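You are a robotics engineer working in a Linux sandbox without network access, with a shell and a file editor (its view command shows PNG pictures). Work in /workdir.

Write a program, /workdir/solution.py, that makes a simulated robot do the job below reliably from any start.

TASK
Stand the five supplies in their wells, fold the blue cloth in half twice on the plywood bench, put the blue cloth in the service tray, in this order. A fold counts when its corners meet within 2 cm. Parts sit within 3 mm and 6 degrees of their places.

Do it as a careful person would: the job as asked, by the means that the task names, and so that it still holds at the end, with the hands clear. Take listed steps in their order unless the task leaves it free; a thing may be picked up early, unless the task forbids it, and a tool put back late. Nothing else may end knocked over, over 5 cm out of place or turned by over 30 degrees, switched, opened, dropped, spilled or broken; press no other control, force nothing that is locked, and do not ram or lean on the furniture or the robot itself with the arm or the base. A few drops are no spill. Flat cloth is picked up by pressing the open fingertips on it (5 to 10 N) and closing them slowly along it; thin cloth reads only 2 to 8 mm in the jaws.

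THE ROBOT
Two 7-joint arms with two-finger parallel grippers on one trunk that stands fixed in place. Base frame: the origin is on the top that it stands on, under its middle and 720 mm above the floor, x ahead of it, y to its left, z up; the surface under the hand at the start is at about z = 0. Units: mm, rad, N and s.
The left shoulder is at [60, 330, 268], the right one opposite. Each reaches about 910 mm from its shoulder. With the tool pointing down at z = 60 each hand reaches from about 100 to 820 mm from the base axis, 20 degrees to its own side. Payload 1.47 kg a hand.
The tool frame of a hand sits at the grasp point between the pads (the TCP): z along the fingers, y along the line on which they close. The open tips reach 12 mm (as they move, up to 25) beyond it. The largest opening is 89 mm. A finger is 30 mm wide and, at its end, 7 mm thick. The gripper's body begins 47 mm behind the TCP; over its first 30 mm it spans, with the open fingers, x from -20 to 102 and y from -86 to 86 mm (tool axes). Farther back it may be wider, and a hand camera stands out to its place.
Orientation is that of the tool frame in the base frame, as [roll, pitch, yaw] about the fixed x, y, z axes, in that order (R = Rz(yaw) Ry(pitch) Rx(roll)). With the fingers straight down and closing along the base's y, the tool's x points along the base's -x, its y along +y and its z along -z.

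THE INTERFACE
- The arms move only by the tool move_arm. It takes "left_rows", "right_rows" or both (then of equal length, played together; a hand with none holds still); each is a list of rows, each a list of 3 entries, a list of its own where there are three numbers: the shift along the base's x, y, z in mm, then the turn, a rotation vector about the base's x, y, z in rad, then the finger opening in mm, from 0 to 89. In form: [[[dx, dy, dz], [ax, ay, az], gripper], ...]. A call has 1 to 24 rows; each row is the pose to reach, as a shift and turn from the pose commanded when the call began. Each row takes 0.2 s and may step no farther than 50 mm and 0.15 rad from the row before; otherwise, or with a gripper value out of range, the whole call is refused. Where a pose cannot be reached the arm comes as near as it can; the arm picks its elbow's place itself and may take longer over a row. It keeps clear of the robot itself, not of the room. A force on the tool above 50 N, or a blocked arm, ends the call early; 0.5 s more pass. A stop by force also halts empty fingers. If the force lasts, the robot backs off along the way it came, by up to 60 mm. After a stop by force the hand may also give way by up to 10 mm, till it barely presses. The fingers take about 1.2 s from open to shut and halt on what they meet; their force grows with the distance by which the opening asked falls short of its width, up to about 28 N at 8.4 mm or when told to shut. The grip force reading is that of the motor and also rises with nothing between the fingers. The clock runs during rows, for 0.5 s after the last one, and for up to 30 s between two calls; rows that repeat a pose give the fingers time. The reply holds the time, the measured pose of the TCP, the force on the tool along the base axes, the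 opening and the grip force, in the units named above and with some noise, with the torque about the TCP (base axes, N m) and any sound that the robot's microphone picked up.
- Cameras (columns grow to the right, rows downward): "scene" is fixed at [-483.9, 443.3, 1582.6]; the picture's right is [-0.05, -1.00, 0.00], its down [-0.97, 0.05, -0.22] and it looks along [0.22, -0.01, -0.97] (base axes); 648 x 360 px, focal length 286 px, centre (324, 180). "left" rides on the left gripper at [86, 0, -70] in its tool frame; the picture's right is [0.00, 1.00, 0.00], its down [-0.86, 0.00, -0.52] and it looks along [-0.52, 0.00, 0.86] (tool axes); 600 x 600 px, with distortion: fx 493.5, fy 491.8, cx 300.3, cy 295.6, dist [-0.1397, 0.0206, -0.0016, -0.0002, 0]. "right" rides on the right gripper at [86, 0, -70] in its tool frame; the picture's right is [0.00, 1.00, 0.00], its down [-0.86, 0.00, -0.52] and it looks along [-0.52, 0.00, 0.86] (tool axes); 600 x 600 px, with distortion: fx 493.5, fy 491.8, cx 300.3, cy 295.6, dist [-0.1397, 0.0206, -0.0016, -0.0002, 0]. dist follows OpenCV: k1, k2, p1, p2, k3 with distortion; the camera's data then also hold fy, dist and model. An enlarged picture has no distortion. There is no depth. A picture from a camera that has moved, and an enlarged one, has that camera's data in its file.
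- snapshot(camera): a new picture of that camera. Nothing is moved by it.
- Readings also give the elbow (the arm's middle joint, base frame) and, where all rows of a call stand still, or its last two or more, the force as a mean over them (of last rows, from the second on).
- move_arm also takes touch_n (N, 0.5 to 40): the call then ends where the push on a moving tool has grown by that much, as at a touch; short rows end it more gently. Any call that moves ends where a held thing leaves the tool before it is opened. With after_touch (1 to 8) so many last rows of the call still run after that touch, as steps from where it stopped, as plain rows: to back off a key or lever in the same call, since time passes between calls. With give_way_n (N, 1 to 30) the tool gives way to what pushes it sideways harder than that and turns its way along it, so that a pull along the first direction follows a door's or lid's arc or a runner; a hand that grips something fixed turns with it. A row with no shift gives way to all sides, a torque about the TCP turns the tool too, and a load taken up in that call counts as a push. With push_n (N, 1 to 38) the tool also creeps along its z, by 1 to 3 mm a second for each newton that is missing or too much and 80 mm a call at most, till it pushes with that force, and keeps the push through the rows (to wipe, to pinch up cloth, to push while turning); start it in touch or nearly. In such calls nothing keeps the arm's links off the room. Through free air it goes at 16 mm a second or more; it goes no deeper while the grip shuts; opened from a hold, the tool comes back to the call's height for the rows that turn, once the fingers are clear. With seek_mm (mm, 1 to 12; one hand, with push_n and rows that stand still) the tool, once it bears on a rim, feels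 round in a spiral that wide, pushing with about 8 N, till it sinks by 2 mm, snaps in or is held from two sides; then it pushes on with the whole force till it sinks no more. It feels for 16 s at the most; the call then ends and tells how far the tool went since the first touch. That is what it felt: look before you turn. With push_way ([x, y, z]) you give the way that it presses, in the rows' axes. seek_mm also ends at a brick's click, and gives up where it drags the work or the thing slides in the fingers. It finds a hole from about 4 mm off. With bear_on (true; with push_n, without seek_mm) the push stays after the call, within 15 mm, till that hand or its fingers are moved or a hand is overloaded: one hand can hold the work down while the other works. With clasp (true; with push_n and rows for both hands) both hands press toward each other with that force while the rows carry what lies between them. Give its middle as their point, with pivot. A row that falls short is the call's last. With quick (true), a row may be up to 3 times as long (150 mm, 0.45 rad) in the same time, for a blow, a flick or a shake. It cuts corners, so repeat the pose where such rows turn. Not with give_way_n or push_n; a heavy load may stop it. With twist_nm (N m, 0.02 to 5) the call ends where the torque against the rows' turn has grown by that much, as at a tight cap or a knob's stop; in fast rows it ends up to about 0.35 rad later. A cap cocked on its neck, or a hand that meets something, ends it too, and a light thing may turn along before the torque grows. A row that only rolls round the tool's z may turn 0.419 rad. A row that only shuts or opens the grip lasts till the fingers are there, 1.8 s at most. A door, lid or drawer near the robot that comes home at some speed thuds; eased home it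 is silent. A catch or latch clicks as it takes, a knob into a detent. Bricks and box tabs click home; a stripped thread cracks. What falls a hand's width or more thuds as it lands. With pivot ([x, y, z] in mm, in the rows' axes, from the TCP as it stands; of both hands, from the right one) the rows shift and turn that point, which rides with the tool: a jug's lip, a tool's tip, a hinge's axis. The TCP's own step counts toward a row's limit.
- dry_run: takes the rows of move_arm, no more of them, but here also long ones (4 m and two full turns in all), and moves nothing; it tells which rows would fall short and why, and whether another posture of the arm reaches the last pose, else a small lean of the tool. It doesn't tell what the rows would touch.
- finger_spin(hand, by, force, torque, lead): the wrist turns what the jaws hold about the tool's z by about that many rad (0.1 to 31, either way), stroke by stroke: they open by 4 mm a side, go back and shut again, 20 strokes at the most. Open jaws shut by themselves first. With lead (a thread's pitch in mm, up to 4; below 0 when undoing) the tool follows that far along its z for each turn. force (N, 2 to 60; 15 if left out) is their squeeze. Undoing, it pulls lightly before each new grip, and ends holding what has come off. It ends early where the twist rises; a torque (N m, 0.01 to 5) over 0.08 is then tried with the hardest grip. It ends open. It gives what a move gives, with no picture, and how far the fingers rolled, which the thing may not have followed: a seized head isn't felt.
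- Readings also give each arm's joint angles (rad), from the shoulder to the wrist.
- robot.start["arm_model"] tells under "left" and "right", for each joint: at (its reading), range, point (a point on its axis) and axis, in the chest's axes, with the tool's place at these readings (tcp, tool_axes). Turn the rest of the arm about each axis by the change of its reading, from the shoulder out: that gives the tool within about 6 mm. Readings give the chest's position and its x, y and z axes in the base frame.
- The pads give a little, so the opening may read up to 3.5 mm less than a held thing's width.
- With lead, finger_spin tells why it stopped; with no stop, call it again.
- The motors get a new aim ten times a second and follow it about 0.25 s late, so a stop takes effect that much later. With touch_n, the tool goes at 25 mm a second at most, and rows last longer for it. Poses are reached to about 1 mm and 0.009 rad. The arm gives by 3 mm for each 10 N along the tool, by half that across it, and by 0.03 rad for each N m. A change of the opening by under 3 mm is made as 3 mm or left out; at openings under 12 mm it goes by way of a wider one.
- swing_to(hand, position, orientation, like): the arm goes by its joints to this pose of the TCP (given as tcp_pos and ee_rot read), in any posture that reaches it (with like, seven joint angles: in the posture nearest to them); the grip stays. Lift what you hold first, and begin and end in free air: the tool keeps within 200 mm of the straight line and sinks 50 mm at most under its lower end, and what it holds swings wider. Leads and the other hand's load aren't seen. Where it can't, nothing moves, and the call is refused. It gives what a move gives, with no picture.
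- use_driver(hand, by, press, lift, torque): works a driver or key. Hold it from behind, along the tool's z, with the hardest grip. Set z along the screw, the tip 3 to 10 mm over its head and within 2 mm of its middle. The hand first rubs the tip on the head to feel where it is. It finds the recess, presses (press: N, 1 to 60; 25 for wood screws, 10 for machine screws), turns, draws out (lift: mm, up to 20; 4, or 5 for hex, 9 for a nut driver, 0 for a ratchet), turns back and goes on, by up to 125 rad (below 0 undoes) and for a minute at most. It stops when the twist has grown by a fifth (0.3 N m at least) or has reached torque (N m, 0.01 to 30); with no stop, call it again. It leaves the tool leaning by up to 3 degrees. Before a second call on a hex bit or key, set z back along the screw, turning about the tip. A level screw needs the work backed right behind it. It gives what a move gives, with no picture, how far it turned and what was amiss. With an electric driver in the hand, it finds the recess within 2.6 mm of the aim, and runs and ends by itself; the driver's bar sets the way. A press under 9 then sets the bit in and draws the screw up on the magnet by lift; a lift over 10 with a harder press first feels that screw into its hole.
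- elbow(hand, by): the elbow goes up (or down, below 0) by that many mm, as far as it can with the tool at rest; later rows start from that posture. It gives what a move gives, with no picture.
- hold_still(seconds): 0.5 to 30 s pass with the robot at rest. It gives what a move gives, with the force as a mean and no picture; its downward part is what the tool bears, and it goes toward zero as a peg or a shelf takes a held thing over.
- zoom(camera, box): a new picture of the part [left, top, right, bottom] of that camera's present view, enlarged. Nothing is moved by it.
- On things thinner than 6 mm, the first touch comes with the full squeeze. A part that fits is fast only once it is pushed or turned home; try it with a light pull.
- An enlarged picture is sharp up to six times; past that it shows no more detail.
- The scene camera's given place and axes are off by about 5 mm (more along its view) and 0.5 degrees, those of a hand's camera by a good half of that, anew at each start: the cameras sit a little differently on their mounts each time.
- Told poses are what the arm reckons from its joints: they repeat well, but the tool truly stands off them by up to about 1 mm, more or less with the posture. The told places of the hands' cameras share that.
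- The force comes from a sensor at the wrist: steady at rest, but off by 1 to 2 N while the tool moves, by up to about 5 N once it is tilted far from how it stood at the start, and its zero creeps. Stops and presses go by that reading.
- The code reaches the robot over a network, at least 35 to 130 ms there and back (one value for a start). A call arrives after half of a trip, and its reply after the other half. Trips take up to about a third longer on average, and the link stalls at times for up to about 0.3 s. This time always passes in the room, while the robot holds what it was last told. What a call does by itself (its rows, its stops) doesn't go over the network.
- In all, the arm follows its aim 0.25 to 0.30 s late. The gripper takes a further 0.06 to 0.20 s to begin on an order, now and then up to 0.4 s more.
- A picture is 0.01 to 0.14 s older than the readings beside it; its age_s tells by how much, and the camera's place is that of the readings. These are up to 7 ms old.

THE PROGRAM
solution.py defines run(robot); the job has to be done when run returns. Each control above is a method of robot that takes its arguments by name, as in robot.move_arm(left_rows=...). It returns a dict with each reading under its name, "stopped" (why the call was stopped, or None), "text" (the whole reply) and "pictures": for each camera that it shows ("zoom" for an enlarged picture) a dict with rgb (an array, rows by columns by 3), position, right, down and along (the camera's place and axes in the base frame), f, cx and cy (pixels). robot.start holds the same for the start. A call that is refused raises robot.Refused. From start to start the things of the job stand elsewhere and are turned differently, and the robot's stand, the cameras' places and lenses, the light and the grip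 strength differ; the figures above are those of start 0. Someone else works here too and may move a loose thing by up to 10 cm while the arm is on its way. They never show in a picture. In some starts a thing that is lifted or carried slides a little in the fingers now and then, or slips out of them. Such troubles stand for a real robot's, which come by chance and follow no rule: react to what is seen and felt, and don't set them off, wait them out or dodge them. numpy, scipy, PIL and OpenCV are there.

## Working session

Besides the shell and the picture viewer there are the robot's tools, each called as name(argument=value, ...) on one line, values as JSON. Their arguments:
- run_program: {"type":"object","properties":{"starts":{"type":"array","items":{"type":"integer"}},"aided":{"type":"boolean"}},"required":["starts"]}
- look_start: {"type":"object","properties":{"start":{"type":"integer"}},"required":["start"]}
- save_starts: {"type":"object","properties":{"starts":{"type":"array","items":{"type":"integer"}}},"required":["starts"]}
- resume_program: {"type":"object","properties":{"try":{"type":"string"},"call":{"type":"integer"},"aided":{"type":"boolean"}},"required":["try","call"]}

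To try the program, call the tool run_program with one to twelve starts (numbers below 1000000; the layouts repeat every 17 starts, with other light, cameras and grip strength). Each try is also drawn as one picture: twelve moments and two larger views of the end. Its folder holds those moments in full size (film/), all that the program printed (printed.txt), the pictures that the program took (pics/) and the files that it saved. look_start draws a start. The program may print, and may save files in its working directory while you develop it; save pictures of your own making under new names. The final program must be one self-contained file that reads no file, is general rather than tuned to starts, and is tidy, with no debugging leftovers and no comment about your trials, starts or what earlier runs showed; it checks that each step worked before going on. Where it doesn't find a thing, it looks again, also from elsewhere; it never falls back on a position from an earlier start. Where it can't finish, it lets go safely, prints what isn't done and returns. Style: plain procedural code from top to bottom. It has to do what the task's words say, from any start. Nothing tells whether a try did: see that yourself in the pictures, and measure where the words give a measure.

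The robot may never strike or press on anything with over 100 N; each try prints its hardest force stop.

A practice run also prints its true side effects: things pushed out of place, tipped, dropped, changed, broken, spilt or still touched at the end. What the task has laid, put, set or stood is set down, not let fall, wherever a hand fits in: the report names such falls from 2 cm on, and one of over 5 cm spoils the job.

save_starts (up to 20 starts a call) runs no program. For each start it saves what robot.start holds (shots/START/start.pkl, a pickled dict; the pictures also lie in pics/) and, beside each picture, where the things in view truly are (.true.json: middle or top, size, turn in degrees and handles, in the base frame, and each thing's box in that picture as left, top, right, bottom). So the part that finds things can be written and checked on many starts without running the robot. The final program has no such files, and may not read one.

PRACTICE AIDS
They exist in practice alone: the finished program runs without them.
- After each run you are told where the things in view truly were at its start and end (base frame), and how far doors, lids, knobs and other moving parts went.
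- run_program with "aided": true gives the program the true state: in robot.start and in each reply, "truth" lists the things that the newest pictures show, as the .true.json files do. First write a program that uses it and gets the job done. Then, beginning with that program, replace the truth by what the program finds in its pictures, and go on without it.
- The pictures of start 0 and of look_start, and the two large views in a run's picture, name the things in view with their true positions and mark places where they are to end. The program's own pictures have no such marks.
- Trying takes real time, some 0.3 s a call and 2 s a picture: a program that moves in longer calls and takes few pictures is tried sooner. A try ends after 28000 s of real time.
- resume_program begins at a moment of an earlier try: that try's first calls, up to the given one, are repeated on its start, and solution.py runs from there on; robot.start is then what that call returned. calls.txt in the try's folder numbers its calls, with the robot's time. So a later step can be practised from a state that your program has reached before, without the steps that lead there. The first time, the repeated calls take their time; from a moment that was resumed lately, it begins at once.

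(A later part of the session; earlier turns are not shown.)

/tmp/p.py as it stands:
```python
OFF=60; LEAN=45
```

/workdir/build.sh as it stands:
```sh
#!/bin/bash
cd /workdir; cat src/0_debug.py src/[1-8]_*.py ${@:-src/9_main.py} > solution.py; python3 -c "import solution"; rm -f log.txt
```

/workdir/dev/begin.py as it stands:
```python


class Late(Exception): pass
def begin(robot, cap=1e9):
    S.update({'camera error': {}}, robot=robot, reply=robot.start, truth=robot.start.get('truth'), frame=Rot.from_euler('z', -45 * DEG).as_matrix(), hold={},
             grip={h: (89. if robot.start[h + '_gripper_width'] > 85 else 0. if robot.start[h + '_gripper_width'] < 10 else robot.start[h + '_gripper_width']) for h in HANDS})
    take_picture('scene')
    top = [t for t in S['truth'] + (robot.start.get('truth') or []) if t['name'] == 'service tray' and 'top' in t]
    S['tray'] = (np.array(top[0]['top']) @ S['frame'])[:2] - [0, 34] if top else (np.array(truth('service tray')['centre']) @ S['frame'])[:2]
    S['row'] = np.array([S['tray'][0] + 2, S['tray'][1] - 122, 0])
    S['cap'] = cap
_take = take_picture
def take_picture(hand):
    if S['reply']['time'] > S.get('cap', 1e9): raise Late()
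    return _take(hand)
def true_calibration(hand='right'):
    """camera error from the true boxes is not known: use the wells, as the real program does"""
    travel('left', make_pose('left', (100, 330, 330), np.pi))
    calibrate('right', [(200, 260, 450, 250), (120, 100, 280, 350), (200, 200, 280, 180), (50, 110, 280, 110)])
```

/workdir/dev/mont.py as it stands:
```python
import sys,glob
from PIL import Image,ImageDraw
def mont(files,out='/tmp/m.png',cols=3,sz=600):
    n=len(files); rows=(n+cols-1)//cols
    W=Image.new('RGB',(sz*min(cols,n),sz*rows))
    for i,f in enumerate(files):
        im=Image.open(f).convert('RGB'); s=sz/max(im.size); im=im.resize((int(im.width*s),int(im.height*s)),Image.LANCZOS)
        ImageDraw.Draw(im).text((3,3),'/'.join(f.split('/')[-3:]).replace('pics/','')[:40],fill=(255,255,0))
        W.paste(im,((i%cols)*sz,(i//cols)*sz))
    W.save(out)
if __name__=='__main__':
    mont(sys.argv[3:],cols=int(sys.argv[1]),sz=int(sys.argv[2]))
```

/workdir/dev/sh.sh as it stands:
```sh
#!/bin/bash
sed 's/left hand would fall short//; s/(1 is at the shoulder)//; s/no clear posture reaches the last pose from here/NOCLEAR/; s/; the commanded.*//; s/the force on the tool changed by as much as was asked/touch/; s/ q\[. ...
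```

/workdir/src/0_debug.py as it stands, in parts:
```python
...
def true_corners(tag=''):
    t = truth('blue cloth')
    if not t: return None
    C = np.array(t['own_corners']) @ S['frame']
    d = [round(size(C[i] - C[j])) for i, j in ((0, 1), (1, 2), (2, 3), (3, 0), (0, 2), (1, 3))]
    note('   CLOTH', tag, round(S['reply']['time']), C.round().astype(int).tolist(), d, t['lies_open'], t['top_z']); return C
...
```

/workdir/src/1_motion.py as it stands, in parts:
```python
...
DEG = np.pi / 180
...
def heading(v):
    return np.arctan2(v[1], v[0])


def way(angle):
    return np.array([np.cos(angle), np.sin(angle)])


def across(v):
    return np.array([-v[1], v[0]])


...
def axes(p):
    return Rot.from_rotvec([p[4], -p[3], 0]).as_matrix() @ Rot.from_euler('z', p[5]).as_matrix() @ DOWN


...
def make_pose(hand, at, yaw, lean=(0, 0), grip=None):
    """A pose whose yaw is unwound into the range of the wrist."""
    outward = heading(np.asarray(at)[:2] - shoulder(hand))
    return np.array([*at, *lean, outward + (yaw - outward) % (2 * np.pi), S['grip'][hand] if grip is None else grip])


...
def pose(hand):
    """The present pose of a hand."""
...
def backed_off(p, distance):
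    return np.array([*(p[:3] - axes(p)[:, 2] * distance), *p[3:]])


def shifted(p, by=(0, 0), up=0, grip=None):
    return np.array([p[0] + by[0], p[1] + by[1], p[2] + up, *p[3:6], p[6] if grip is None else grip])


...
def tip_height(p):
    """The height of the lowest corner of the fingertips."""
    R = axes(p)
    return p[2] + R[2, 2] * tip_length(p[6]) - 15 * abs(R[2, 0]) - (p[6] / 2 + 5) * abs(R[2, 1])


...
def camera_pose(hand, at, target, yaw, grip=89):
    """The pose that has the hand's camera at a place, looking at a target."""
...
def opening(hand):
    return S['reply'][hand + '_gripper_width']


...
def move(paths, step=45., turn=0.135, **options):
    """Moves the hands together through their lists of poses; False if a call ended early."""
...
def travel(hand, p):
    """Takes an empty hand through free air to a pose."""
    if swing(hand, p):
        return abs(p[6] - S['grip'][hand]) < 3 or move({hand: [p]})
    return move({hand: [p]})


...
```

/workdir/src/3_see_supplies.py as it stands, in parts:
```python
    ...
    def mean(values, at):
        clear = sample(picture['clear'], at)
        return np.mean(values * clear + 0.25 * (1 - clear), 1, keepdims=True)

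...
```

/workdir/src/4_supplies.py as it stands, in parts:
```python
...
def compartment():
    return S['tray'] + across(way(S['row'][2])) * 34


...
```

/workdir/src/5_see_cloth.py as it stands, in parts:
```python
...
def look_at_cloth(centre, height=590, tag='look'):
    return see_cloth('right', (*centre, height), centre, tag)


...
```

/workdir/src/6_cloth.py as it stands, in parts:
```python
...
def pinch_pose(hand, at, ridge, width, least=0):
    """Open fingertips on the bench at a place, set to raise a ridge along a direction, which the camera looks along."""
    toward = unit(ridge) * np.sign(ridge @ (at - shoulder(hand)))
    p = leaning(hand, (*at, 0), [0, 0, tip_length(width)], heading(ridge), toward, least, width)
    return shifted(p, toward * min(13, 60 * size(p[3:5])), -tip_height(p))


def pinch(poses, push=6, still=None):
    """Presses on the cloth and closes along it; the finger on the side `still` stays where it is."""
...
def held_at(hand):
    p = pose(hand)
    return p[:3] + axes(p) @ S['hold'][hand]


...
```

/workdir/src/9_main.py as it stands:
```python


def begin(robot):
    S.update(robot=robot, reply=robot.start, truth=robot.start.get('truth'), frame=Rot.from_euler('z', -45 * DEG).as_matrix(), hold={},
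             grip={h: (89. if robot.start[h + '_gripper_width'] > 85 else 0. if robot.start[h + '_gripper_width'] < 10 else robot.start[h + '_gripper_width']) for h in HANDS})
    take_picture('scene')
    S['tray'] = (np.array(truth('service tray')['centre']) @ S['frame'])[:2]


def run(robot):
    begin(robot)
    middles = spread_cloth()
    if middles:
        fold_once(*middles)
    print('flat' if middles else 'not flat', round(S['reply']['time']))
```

View /tmp/m.png

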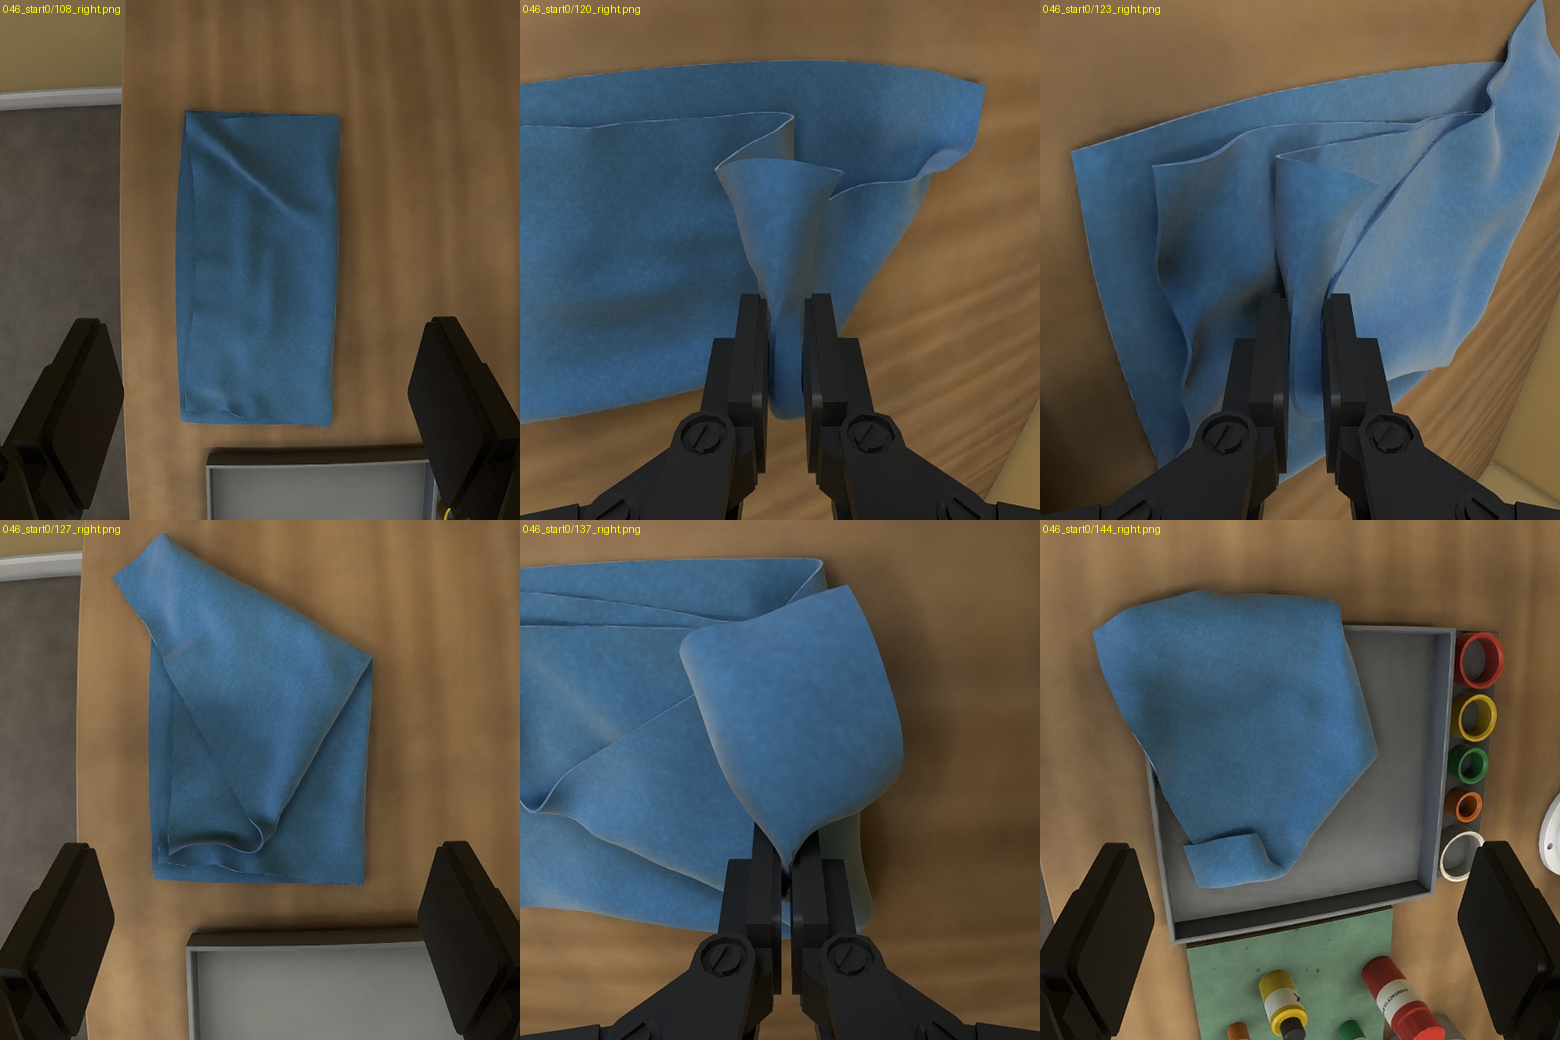

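```bash
cd /workdir; cat > dev/exp_e4.py <<'EOF'


def tc(tag=''):
    take_picture('scene')
    return true_corners(tag)[:, :2]


def at_tip(hand, at, z, yaw, lean):
    p = make_pose(hand, (*at, z), yaw, lean)
    p[:3] -= axes(p) @ [0, 0, 24.5]
    return shifted(p, up=max(0, 2 - tip_height(p)))


def scoop(edge, inward, depth, extra=0):
    for k, (more, skew) in enumerate(((0, ANG), (5, -ANG), (-3, ANG), (8, 0))):
        width = depth + more + 10 + extra
        way_in = way(heading(inward) + skew * DEG)
        ridge = across(way_in) * np.sign(across(way_in) @ -V)
        p = pinch_pose('right', edge + inward * (depth + more - width / 2), ridge, width)
        if k == 0: travel('right', shifted(p, up=110))
        pinch({'right': p}, 5, {'right': way_in})
        if opening('right') < 7: return skew * DEG
        move({'right': [shifted(pose('right'), up=-9)] + [shifted(pose('right'), -way_in * w / 2, -9, w) for w in (12, 20, 28, 36, 40)]})
        tc('again')


def run(robot):
    begin(robot)
    travel('left', make_pose('left', (100, 420, 330), np.pi, (20 * DEG, 0), 36))
    C = tc('start')
    tip, goal = C[3], C[2]
    skew = scoop(tip - V * OFF, -U, DEPTH)
    start = held_at('right')[:2]
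    end = goal + U * (tip[0] - start[0] + 2) + V * (start[1] - tip[1])
    path = [at_tip('right', start + (end - start) * s, z, 270 * DEG + skew * (1 - 2 * s), U * a * DEG) for s, z, a in ((0.06, 45, 0), (0.28, 85, 10), (0.52, 100, 25))]
    move({'right': path}, step=20)
    tc('top'); take_picture('right')
    move({'right': [at_tip('right', start + (end - start) * s, z, 270 * DEG + skew * (1 - 2 * s), U * a * DEG) for s, z, a in ((0.78, 70, LEAN), (0.94, 32, LEAN), (1, 16, LEAN))]}, step=20)
    tc('placed'); take_picture('right')
    p = pose('right'); y = np.array([np.cos(LEAN * DEG), np.sin(LEAN * DEG)])
    opened = [shifted(p, -U * w * 0.25, y[1] * w / 2, w) for w in (12, 22, 32, 44, 44)]
    move({'right': opened + [backed_off(opened[-1], 30), backed_off(opened[-1], 90)]}, step=15)
    outline = look_at_cloth(goal + [85, -85], 330, 'square')
    C = tc('square'); tip = C.mean(0)
    if np.ptp(C[:, 0]) > 45: return
    skew = scoop(np.array([C[:, 0].max(), tip[1] - OFF]), U, DEPTH, np.ptp(C[:, 0]))
    start = held_at('right')[:2]; end = compartment() + [-62, 84 - OFF]
    move({'right': [at_tip('right', start + (end - start) * s, z, 270 * DEG + skew, (0, 0)) for s, z in ((0.05, 30), (0.15, 55))]}, step=20)
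    tc('lifted'); take_picture('right')
    move({'right': [at_tip('right', start + (end - start) * s, z, 270 * DEG + skew, (0, 0)) for s, z in ((0.5, 55), (0.85, 35), (1, 14))]}, step=20)
    tc('in')
    move({'right': [shifted(pose('right'), -U * w / 2, 0, w) for w in (12, 20, 28, 36, 36)] + [shifted(pose('right'), -U * 18, z, 36) for z in (20, 110)]})
    travel('right', camera_pose('right', np.array([*(compartment() + [100, 100]), 330]), [*compartment(), 0], np.pi))
    take_picture('right'); true_corners('tray')
EOF
echo "OFF=60; LEAN=27; ANG=12; DEPTH=34" > /tmp/p.py; ./build.sh dev/begin.py dev/exp_e4.py /tmp/p.py
```

```text
(no output)
```

resume_program(try="042_start0", call=83, aided=true)

```text
start 0: the program ran to its end; ended at 194 s after 19 calls; force stops 0; side effects: none; picture: runs/047_start0/film.png
truly, at the start (base frame, mm): contact spray can middle [162.0, -55.0, 62.0], turned 104.0 degrees; flux bottle middle [249.0, 13.0, 47.0], turned -58.0 degrees; solder tube middle [131.0, 18.0, 47.0], turned -116.0 degrees; paste jar middle [175.0, 136.0, 36.0], turned -151.0 degrees; blue cloth middle [616.0, -557.0, 20.0], its own corners [[680.0, -662.0, 4.0], [686.0, -559.0, 2.0], [576.0, -476.0, 1.0], [577.0, -641.0, 5.0]], 24% lying open; plywood bench top [134.0, -219.0, 0.0], turned 135.0 degrees; service tray top [370.0, -153.0, 4.0], turned 135.0 degrees; service tray middle [346.0, -177.0, 15.0], turned 135.0 degrees; supplies mat middle [203.0, 25.0, 6.0], turned 136.0 degrees
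truly, at the end (base frame, mm): contact spray can middle [162.0, -55.0, 62.0], turned 104.0 degrees; flux bottle middle [249.0, 13.0, 47.0], turned -58.0 degrees; solder tube middle [131.0, 18.0, 47.0], turned -116.0 degrees; glue tube middle [242.0, 77.0, 42.0], turned 148.0 degrees; paste jar middle [175.0, 136.0, 36.0], turned -151.0 degrees; blue cloth middle [618.0, -291.0, 6.0], its own corners [[582.0, -187.0, 14.0], [597.0, -171.0, 10.0], [589.0, -158.0, 1.0], [788.0, -301.0, 1.0]], 36% lying open; plywood bench top [134.0, -219.0, 0.0], turned 135.0 degrees; service tray top [370.0, -153.0, 4.0], turned 135.0 degrees; service tray middle [346.0, -177.0, 15.0], turned 135.0 degrees; supplies mat middle [203.0, 25.0, 6.0], turned 136.0 degrees
```

```bash
cd /workdir; grep -vE "dry" runs/047_start0/log.txt | dev/sh.sh 150; python dev/mont.py 3 520 $(ls runs/047_start0/pics/*right.png)
```

```text
 170.0 swing l [ 99.6 419.3 330.3] l[20. -0.] y180 F[-0.2 -0.1 -0.3] w35.7
   CLOTH start 170 [[858, 296, 12], [543, 298, 9], [529, 304, 2], [864, 298, 2]] [315, 17, 335, 12, 330, 321] 0.51 16.0
 173.9 swing r [850.8 245.8 136.6] l[-3. 14.] y282 F[ 0.  -0.6  0.3] w88.5
 175.3  r [850.2 244.8 136.2] l[-3. 14.] y282 F[ 0.4 -0.3  0.4] w44.5
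 177.0  r [850.6 245.8  35.6] l[-3. 13.] y282 F[ 0.1 -0.2  0.9] w44.5
 180.6  r [832.7 244.7  29. ] l[-3. 13.] y282 F[ 0.2 -0.9  5.9] w1.5
 181.5  r [831.6 244.   39. ] l[-3. 13.] y282 F[-0.4 -0.4  0.3] w1.5
   pinched {'right': 1.5}
 184.1  r [681.7 242.6 122.9] l[25.  0.] y270 F[ 0.1 -0.4 -0.1] w1.5
   CLOTH top 184 [[709, 275, 110], [544, 300, 9], [530, 305, 1], [863, 296, 3]] [195, 18, 334, 189, 212, 319] 0.45 113.0
 187.0  r [551.5 245.9  37.4] l[27. -0.] y258 F[ 0.4 -0.6  0.5] w1.5
   CLOTH placed 187 [[570, 260, 39], [542, 301, 8], [528, 305, 1], [770, 344, 1]] [58, 16, 245, 220, 72, 232] 0.36 39.0
 190.3  r [499.9 246.9 128.1] l[27. -0.] y258 F[-0.1 -0.6  0.4] w44.1
 192.4 swing r [576.8 218.8 225.9] l[31. -0.] y180 F[-0.1 -0.4  0.6] w44.1
 193.8  r [576.6 219.7 225.1] l[31.  0.] y180 F[ 0.1 -0.5  0.5] w88.9
   CLOTH square 194 [[544, 279, 14], [543, 301, 10], [528, 305, 1], [770, 344, 1]] [22, 18, 245, 236, 33, 231] 0.36 29.0
   CLOTH square 194 [[544, 279, 14], [543, 301, 10], [528, 305, 1], [770, 344, 1]] [22, 18, 245, 236, 33, 231] 0.36 29.0
```

View /tmp/m.png

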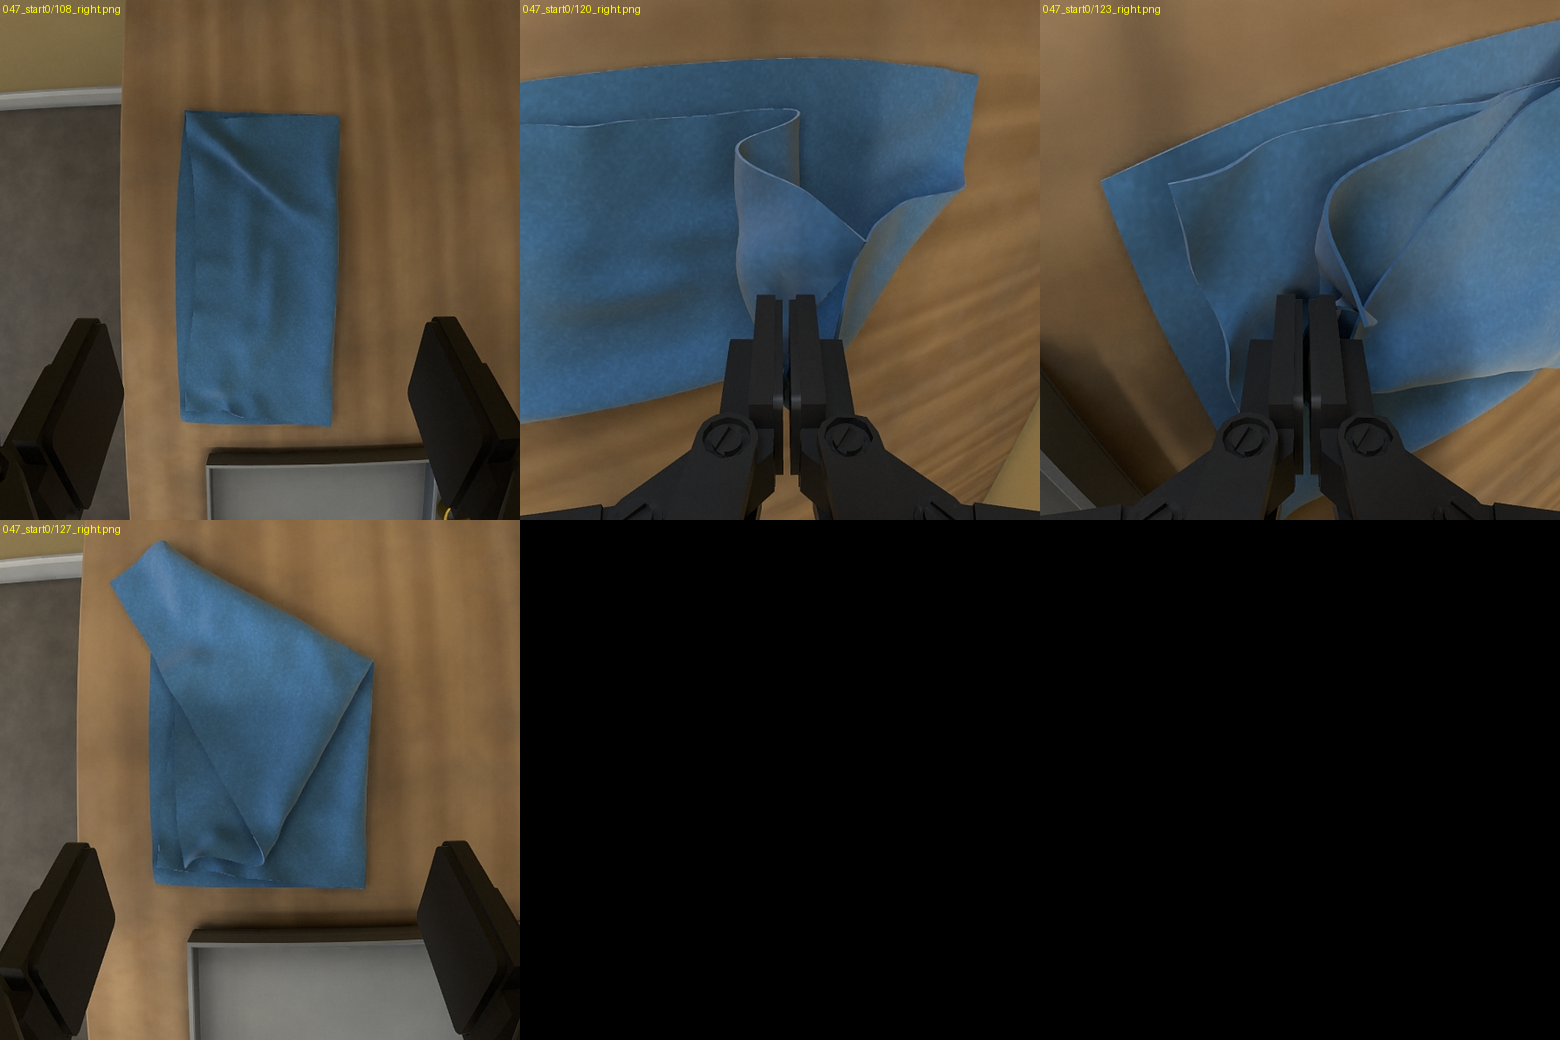

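```bash
cd /workdir; ls; ls src dev runs | head -150; wc -l src/*
```

```text
build.sh
dev
pics
runs
shots
solution.py
src
start0
summ.py
dev:
begin.py
crop.py
data.py
exp.py
exp_cloth.py
exp_e1.py
exp_e2.py
exp_e3.py
exp_e4.py
exp_park.py
exp_roll.py
exp_supplies.py
exp_views.py
grid.py
kin.py
lib.py
mont.py
old
raw.py
seq.py
sh.sh
t_survey.py

runs:
002_start8
003_start8
004_start8
005_start1
005_start14
005_start2
005_start8
006_start14
006_start2
006_start8
007_start0
007_start1
007_start15
007_start2
007_start3
007_start8
008_start0
008_start1
008_start12
008_start15
008_start2
008_start3
008_start4
008_start8
009_start15
010_start15
011_start15
012_start15
013_start15
014_start15
015_start15
016_start15
017_start15
018_start15
019_start15
020_start15
021_start15
022_start15
023_start15
024_start15
025_start15
026_start15
027_start0
027_start1
027_start12
027_start15
027_start2
027_start3
027_start4
027_start5
027_start6
027_start7
027_start8
027_start9
028_start0
028_start1
028_start11
028_start2
028_start3
028_start4
028_start5
028_start7
028_start8
029_start12
029_start14
029_start15
029_start16
030_start0
030_start1
030_start2
030_start4
030_start5
030_start8
031_start1
032_start1
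032_start11
032_start12
032_start14
032_start16
032_start2
032_start7
032_start8
033_start11
033_start12
033_start7
034_start11
034_start12
034_start7
035_start12
035_start7
036_start0
036_start1
036_start15
036_start2
036_start3
036_start4
036_start5
036_start6
036_start7
036_start8
037_start0
037_start1
037_start15
037_start2
037_start3
037_start4
037_start5
037_start7
038_start0
038_start1
038_start15
038_start2
038_start3
038_start4
038_start5
038_start6
038_start7
038_start8
039_start0
040_start0
041_start0
042_start0
043_start0
044_start0
045_start0
   39 src/0_debug.py
  269 src/1_motion.py
  124 src/2_tray.py
  173 src/3_see_supplies.py
  297 src/4_supplies.py
  104 src/5_see_cloth.py
  235 src/6_cloth.py
   15 src/9_main.py
 1256 total
```

```bash
cd /workdir; cat src/0_debug.py src/1_motion.py
```

```text
import pickle
import numpy as np
LOG = open('log.txt', 'a', buffering=1)
np.set_printoptions(precision=1, suppress=True, linewidth=200)
def note(*a): print(*a, file=LOG)
def log(r, hs, tag=''):
    for h in hs:
        p = pose(h)
        note(f"{r['time']:6.1f} {tag} {h[0]} {p[:3]} l{np.degrees(p[3:5]).round()} y{np.degrees(p[5]):.0f} F{S['frame'].T@r[h+'_wrist_force']} w{r[h+'_gripper_width']} q{np.round(r[h+'_joint angles'],1).tolist()}")
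    std = ('time:', 'left_', 'right_', 'chest', 'left joints', 'right joints', 'stops so far')
    for l in r['text'].split('\n'):
        if not l.startswith(std): note('    >>', l)
def truth(name):
    for t in S.get('truth') or []:
        if t['name'] == name and 'centre' in t: return t
def true_corners(tag=''):
    t = truth('blue cloth')
    if not t: return None
    C = np.array(t['own_corners']) @ S['frame']
    d = [round(size(C[i] - C[j])) for i, j in ((0, 1), (1, 2), (2, 3), (3, 0), (0, 2), (1, 3))]
    note('   CLOTH', tag, round(S['reply']['time']), C.round().astype(int).tolist(), d, t['lies_open'], t['top_z']); return C
def keep(tag, **what):
    S['n'] = S.get('n', 0) + 1
    file = f"K{S['n']:02d}_{tag}"
    pickle.dump(dict(what, truth=S.get('truth'), frame=S['frame'], tray=S.get('tray')), open(file + '.pkl', 'wb'))
    return file
def keep_cloth(tag, picture, top, low, outline, marks=()):
    C = true_corners(tag)
    name = keep(tag, picture=picture)
    im = np.ascontiguousarray(top[..., ::-1].astype(np.uint8))
    at = lambda p: tuple(int(x) for x in np.asarray(p)[:2] - low)
    if outline is not None: cv2.drawContours(im, [(outline - low).astype(np.int32)[:, None]], -1, (255, 255, 255), 1)
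    for p in marks: cv2.circle(im, at(p), 7, (0, 255, 255), 1)
    for p in C if C is not None else []: cv2.circle(im, at(p), 4, (0, 0, 255), -1)
    cv2.imwrite(name + '.png', im[::-1])

def true_place(name):
    t = truth(name)
    return t and (np.array(t['centre']) @ S['frame'], t['tilt'])
import cv2
import numpy as np
from scipy.optimize import least_squares
from scipy.spatial.transform import Rotation as Rot

HANDS = ('left', 'right')
DEG = np.pi / 180
DOWN = np.diag([-1., 1., -1.])
SHOULDER_Z = 268
MAST_RADIUS = 55
CAMERA_AT = np.array([86., 0., -70.])
CAMERA_TILT = 31.15 * DEG
U, V, UP = np.array([1., 0.]), np.array([0., 1.]), np.array([0., 0., 1.])

# What is known while the program runs: the robot, its last reply, the bench frame and so on.
S = {}


# ---------------------------------------------------------------- geometry
# All places are in the bench frame: u along the bench, v across it, z up.
# A pose is [u, v, z, lean toward u, lean toward v, yaw, finger opening].

def size(v):
    return float(np.linalg.norm(v))


def unit(v):
    return np.asarray(v, float) / max(size(v), 1e-9)


def heading(v):
    return np.arctan2(v[1], v[0])


def way(angle):
    return np.array([np.cos(angle), np.sin(angle)])


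def across(v):
    return np.array([-v[1], v[0]])


def turning(a, b):
    """The shortest rotation from one direction to another."""
    normal = np.cross(a, b)
    return Rot.from_rotvec(unit(normal) * np.arctan2(size(normal), np.dot(a, b))).as_matrix()


def shoulder(hand):
    return (S['frame'].T @ [60, 330 if hand == 'left' else -330, 0])[:2]


def axes(p):
    return Rot.from_rotvec([p[4], -p[3], 0]).as_matrix() @ Rot.from_euler('z', p[5]).as_matrix() @ DOWN


def lean_and_yaw(R):
    lean = unit(R[:2, 2]) * np.arccos(np.clip(-R[2, 2], -1, 1))
    turn = Rot.from_rotvec([lean[1], -lean[0], 0]).as_matrix().T @ R @ DOWN
    return lean, np.arctan2(turn[1, 0], turn[0, 0])


def make_pose(hand, at, yaw, lean=(0, 0), grip=None):
    """A pose whose yaw is unwound into the range of the wrist."""
    outward = heading(np.asarray(at)[:2] - shoulder(hand))
    return np.array([*at, *lean, outward + (yaw - outward) % (2 * np.pi), S['grip'][hand] if grip is None else grip])


def pose_with(hand, at, R, grip=None):
    lean, yaw = lean_and_yaw(R)
    return make_pose(hand, at, yaw, lean, grip)


def pose(hand):
    """The present pose of a hand."""
    reply, frame = S['reply'], S['frame']
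    at = frame.T @ reply[hand + '_tcp_pos']
    lean, yaw = lean_and_yaw(frame.T @ Rot.from_euler('xyz', reply[hand + '_ee_rot']).as_matrix())
    q = reply[hand + '_joint angles']
    wound = heading(at[:2] - shoulder(hand)) + np.pi + (q[6] + q[4] * np.cos(q[5])) * (1 if hand == 'left' else -1)
    return np.array([*at, *lean, wound + (yaw - wound + np.pi) % (2 * np.pi) - np.pi, S['grip'][hand]])


def backed_off(p, distance):
    return np.array([*(p[:3] - axes(p)[:, 2] * distance), *p[3:]])


def shifted(p, by=(0, 0), up=0, grip=None):
    return np.array([p[0] + by[0], p[1] + by[1], p[2] + up, *p[3:6], p[6] if grip is None else grip])


def raised(p, z):
    return shifted(p, up=max(0, z - p[2]))


def tip_length(opening):
    return np.interp(opening, [40, 50, 60, 70, 80, 89], [24.5, 22.6, 21, 18.5, 15.5, 12])


def tip_height(p):
    """The height of the lowest corner of the fingertips."""
    R = axes(p)
    return p[2] + R[2, 2] * tip_length(p[6]) - 15 * abs(R[2, 0]) - (p[6] / 2 + 5) * abs(R[2, 1])


def stretch_of(hand, p):
    """The distance from shoulder to wrist that a pose needs."""
    z = axes(p)[:, 2]
    d = p[:3] - 247 * z - [*shoulder(hand), SHOULDER_Z]
    return size(d - 76 * unit(d - z * (d @ z)))


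def leaning(hand, at, point, yaw, toward=None, least=0, grip=None):
    """The pose that puts a point of the tool at a place, leaning no more than its reach needs."""
    toward = unit(np.asarray(at)[:2] - shoulder(hand) if toward is None else toward)
    for angle in np.arange(least, 88, 2) * DEG:
        p = make_pose(hand, at, yaw, toward * angle, grip)
        p[:3] -= axes(p) @ point
        p[2] += max(0, 2 - tip_height(p))
        if stretch_of(hand, p) < 624 - 14 * angle:
            break
    return p


def camera_pose(hand, at, target, yaw, grip=89):
    """The pose that has the hand's camera at a place, looking at a target."""
    along = unit(np.subtract(target, at))
    down = np.array([*way(yaw), 0])
    down = unit(down - along * (down @ along))
    c, s = np.cos(CAMERA_TILT), np.sin(CAMERA_TILT)
    R = np.array([np.cross(down, along), down, along]).T @ [[0, 1, 0], [-c, 0, -s], [-s, 0, c]]
    return pose_with(hand, at - R @ CAMERA_AT, R, grip)


# ---------------------------------------------------------------- motion

def opening(hand):
    return S['reply'][hand + '_gripper_width']


def rows_to(hand, poses):
    now, frame = pose(hand), S['frame']
    return [[(frame @ (p[:3] - now[:3])).tolist(),
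             (frame @ Rot.from_matrix(axes(p) @ axes(now).T).as_rotvec()).tolist(),
             float(np.clip(p[6], 0, 89))] for p in poses]


def move(paths, step=45., turn=0.135, **options):
    """Moves the hands together through their lists of poses; False if a call ended early."""
    stops = {hand: [pose(hand), *path] for hand, path in paths.items()}
    rows = {hand: [] for hand in paths}
    for i in range(min(map(len, paths.values()))):
        legs = {hand: stops[hand][i + 1] - stops[hand][i] for hand in paths}
        n = int(np.ceil(max(max(1, size(d[:3]) / step, (size(d[3:5]) + abs(d[5])) / turn) for d in legs.values())))
        for hand, d in legs.items():
            rows[hand] += [stops[hand][i] + d * k / n for k in range(1, n + 1)]
    while any(rows.values()):
        batch = {hand: rows_to(hand, rows[hand][:24]) for hand in paths}
        n = min([len(r) for r in batch.values()] + [i for r in batch.values() for i, x in enumerate(r) if size(x[1]) > 2.4])
        reply = S['reply'] = S['robot'].move_arm(**{hand + '_rows': r[:n] for hand, r in batch.items()}, **options)
        for hand in paths:
            S['grip'][hand] = rows[hand][n - 1][6]
            del rows[hand][:n]
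        log(reply, paths)  #DBG
        if reply['stopped'] or 'short by' in reply['text']:
            return False
    return True


def move_fast(paths):
    return move(paths, step=120, turn=0.38, quick=True)


def rehearse(hand, poses):
    """What the robot says of a way through poses, without moving."""
    text = S['robot'].dry_run(**{hand + '_rows': rows_to(hand, poses)})['text']
    note('   dry', poses[-1][:3], np.round(poses[-1][3:6] / DEG), text[:230].replace('\n', ' '))  #DBG
    return text


def reachable(hand, poses):
    return 'short by' not in rehearse(hand, poses)


def elbow_up_joints(hand, p):
    """Rough joint angles of the plain posture, elbow up, for a pose."""
    side = 1 if hand == 'right' else -1
    wrist = p[:3] - 247 * axes(p)[:, 2] - [*shoulder(hand), SHOULDER_Z]
    outward, out = heading(wrist), size(wrist[:2]) - 60
    far = np.clip(np.hypot(out, wrist[2]), 120, 640)
    rise = np.arctan2(wrist[2], out) + np.arccos(np.clip((298**2 + far**2 - 351**2) / (2 * 298 * far), -1, 1))
    q2 = np.pi / 2 - rise - 0.18
    q4 = np.pi + 0.39 - np.arccos(np.clip((298**2 + 351**2 - far**2) / (2 * 298 * 351), -1, 1))
    q6 = max(0.3, q4 - q2 - p[3:5] @ way(outward))
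    q1 = outward + heading(S['frame'][:2, 0])
    return [float(q) for q in (side * q1, q2, 0, q4, 0, q6, side * (np.pi - p[5] + outward))]


def swing(hand, p):
    """Takes a hand through free air by its joints; False where there is no such way."""
    frame = S['frame']
    try:
        S['reply'] = S['robot'].swing_to(hand=hand, position=(frame @ p[:3]).tolist(), like=elbow_up_joints(hand, p),
                                         orientation=Rot.from_matrix(frame @ axes(p)).as_euler('xyz').tolist())
        log(S['reply'], [hand], 'swing')  #DBG
    except S['robot'].Refused as e:
        note('swing refused', p, e)  #DBG
        return False
    return not S['reply']['stopped']


def travel(hand, p):
    """Takes an empty hand through free air to a pose."""
    if swing(hand, p):
        return abs(p[6] - S['grip'][hand]) < 3 or move({hand: [p]})
    return move({hand: [p]})


# ---------------------------------------------------------------- cameras

def corrected(picture, error):
    """The picture with its camera shifted and turned a little, in its own axes."""
    R = np.array([picture['right'], picture['down'], picture['along']]).T
    right, down, along = (R @ Rot.from_rotvec(error[3:]).as_matrix()).T
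    return dict(picture, position=picture['position'] + R @ error[:3], right=right, down=down, along=along)


def in_frame(picture, frame):
    return dict(picture, **{key: frame.T @ picture[key] for key in ('position', 'right', 'down', 'along')})


def take_picture(hand):
    reply = S['robot'].snapshot(camera=hand)
    S['truth'] = reply.get('truth')  #DBG
    return corrected(in_frame(reply['pictures'][hand], S['frame']), S['camera error'].get(hand, np.zeros(6)))


def project(picture, points):
    """The pixels at which points appear; NaN for those far outside the view."""
    d = np.asarray(points, float) - picture['position']
    depth = d @ picture['along']
    depth = np.where(depth > 1, depth, np.nan)
    x, y = d @ picture['right'] / depth, d @ picture['down'] / depth
    k1, k2, p1, p2, k3 = picture.get('dist', np.zeros(5))
    r2 = x * x + y * y
    scale = np.where(r2 < 1.3, 1 + r2 * (k1 + r2 * (k2 + r2 * k3)), np.nan)
    return np.stack([picture['cx'] + picture['f'] * (x * scale + 2 * p1 * x * y + p2 * (r2 + 2 * x * x)),
                     picture['cy'] + picture.get('fy', picture['f']) * (y * scale + p1 * (r2 + 2 * y * y) + 2 * p2 * x * y)], -1)


def sample(image, pixels):
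    """An image's values at a two-dimensional array of pixels; zero outside it."""
    pixels = np.nan_to_num(pixels, nan=-9).astype(np.float32)
    return cv2.remap(image, pixels[..., 0], pixels[..., 1], cv2.INTER_LINEAR)


def colours_at(picture, points):
    return sample(picture['rgb'].astype(np.float32), project(picture, points))


def disc(diameter):
    return cv2.getStructuringElement(cv2.MORPH_ELLIPSE, (diameter, diameter))


def top_view(picture, low, high, z):
    """The picture as a map of the plane at height z, one pixel a millimetre; rows run along v."""
    u, v = np.meshgrid(np.arange(low[0], high[0]), np.arange(low[1], high[1]))
    return colours_at(picture, np.dstack([u, v, np.full(u.shape, z)]))
```

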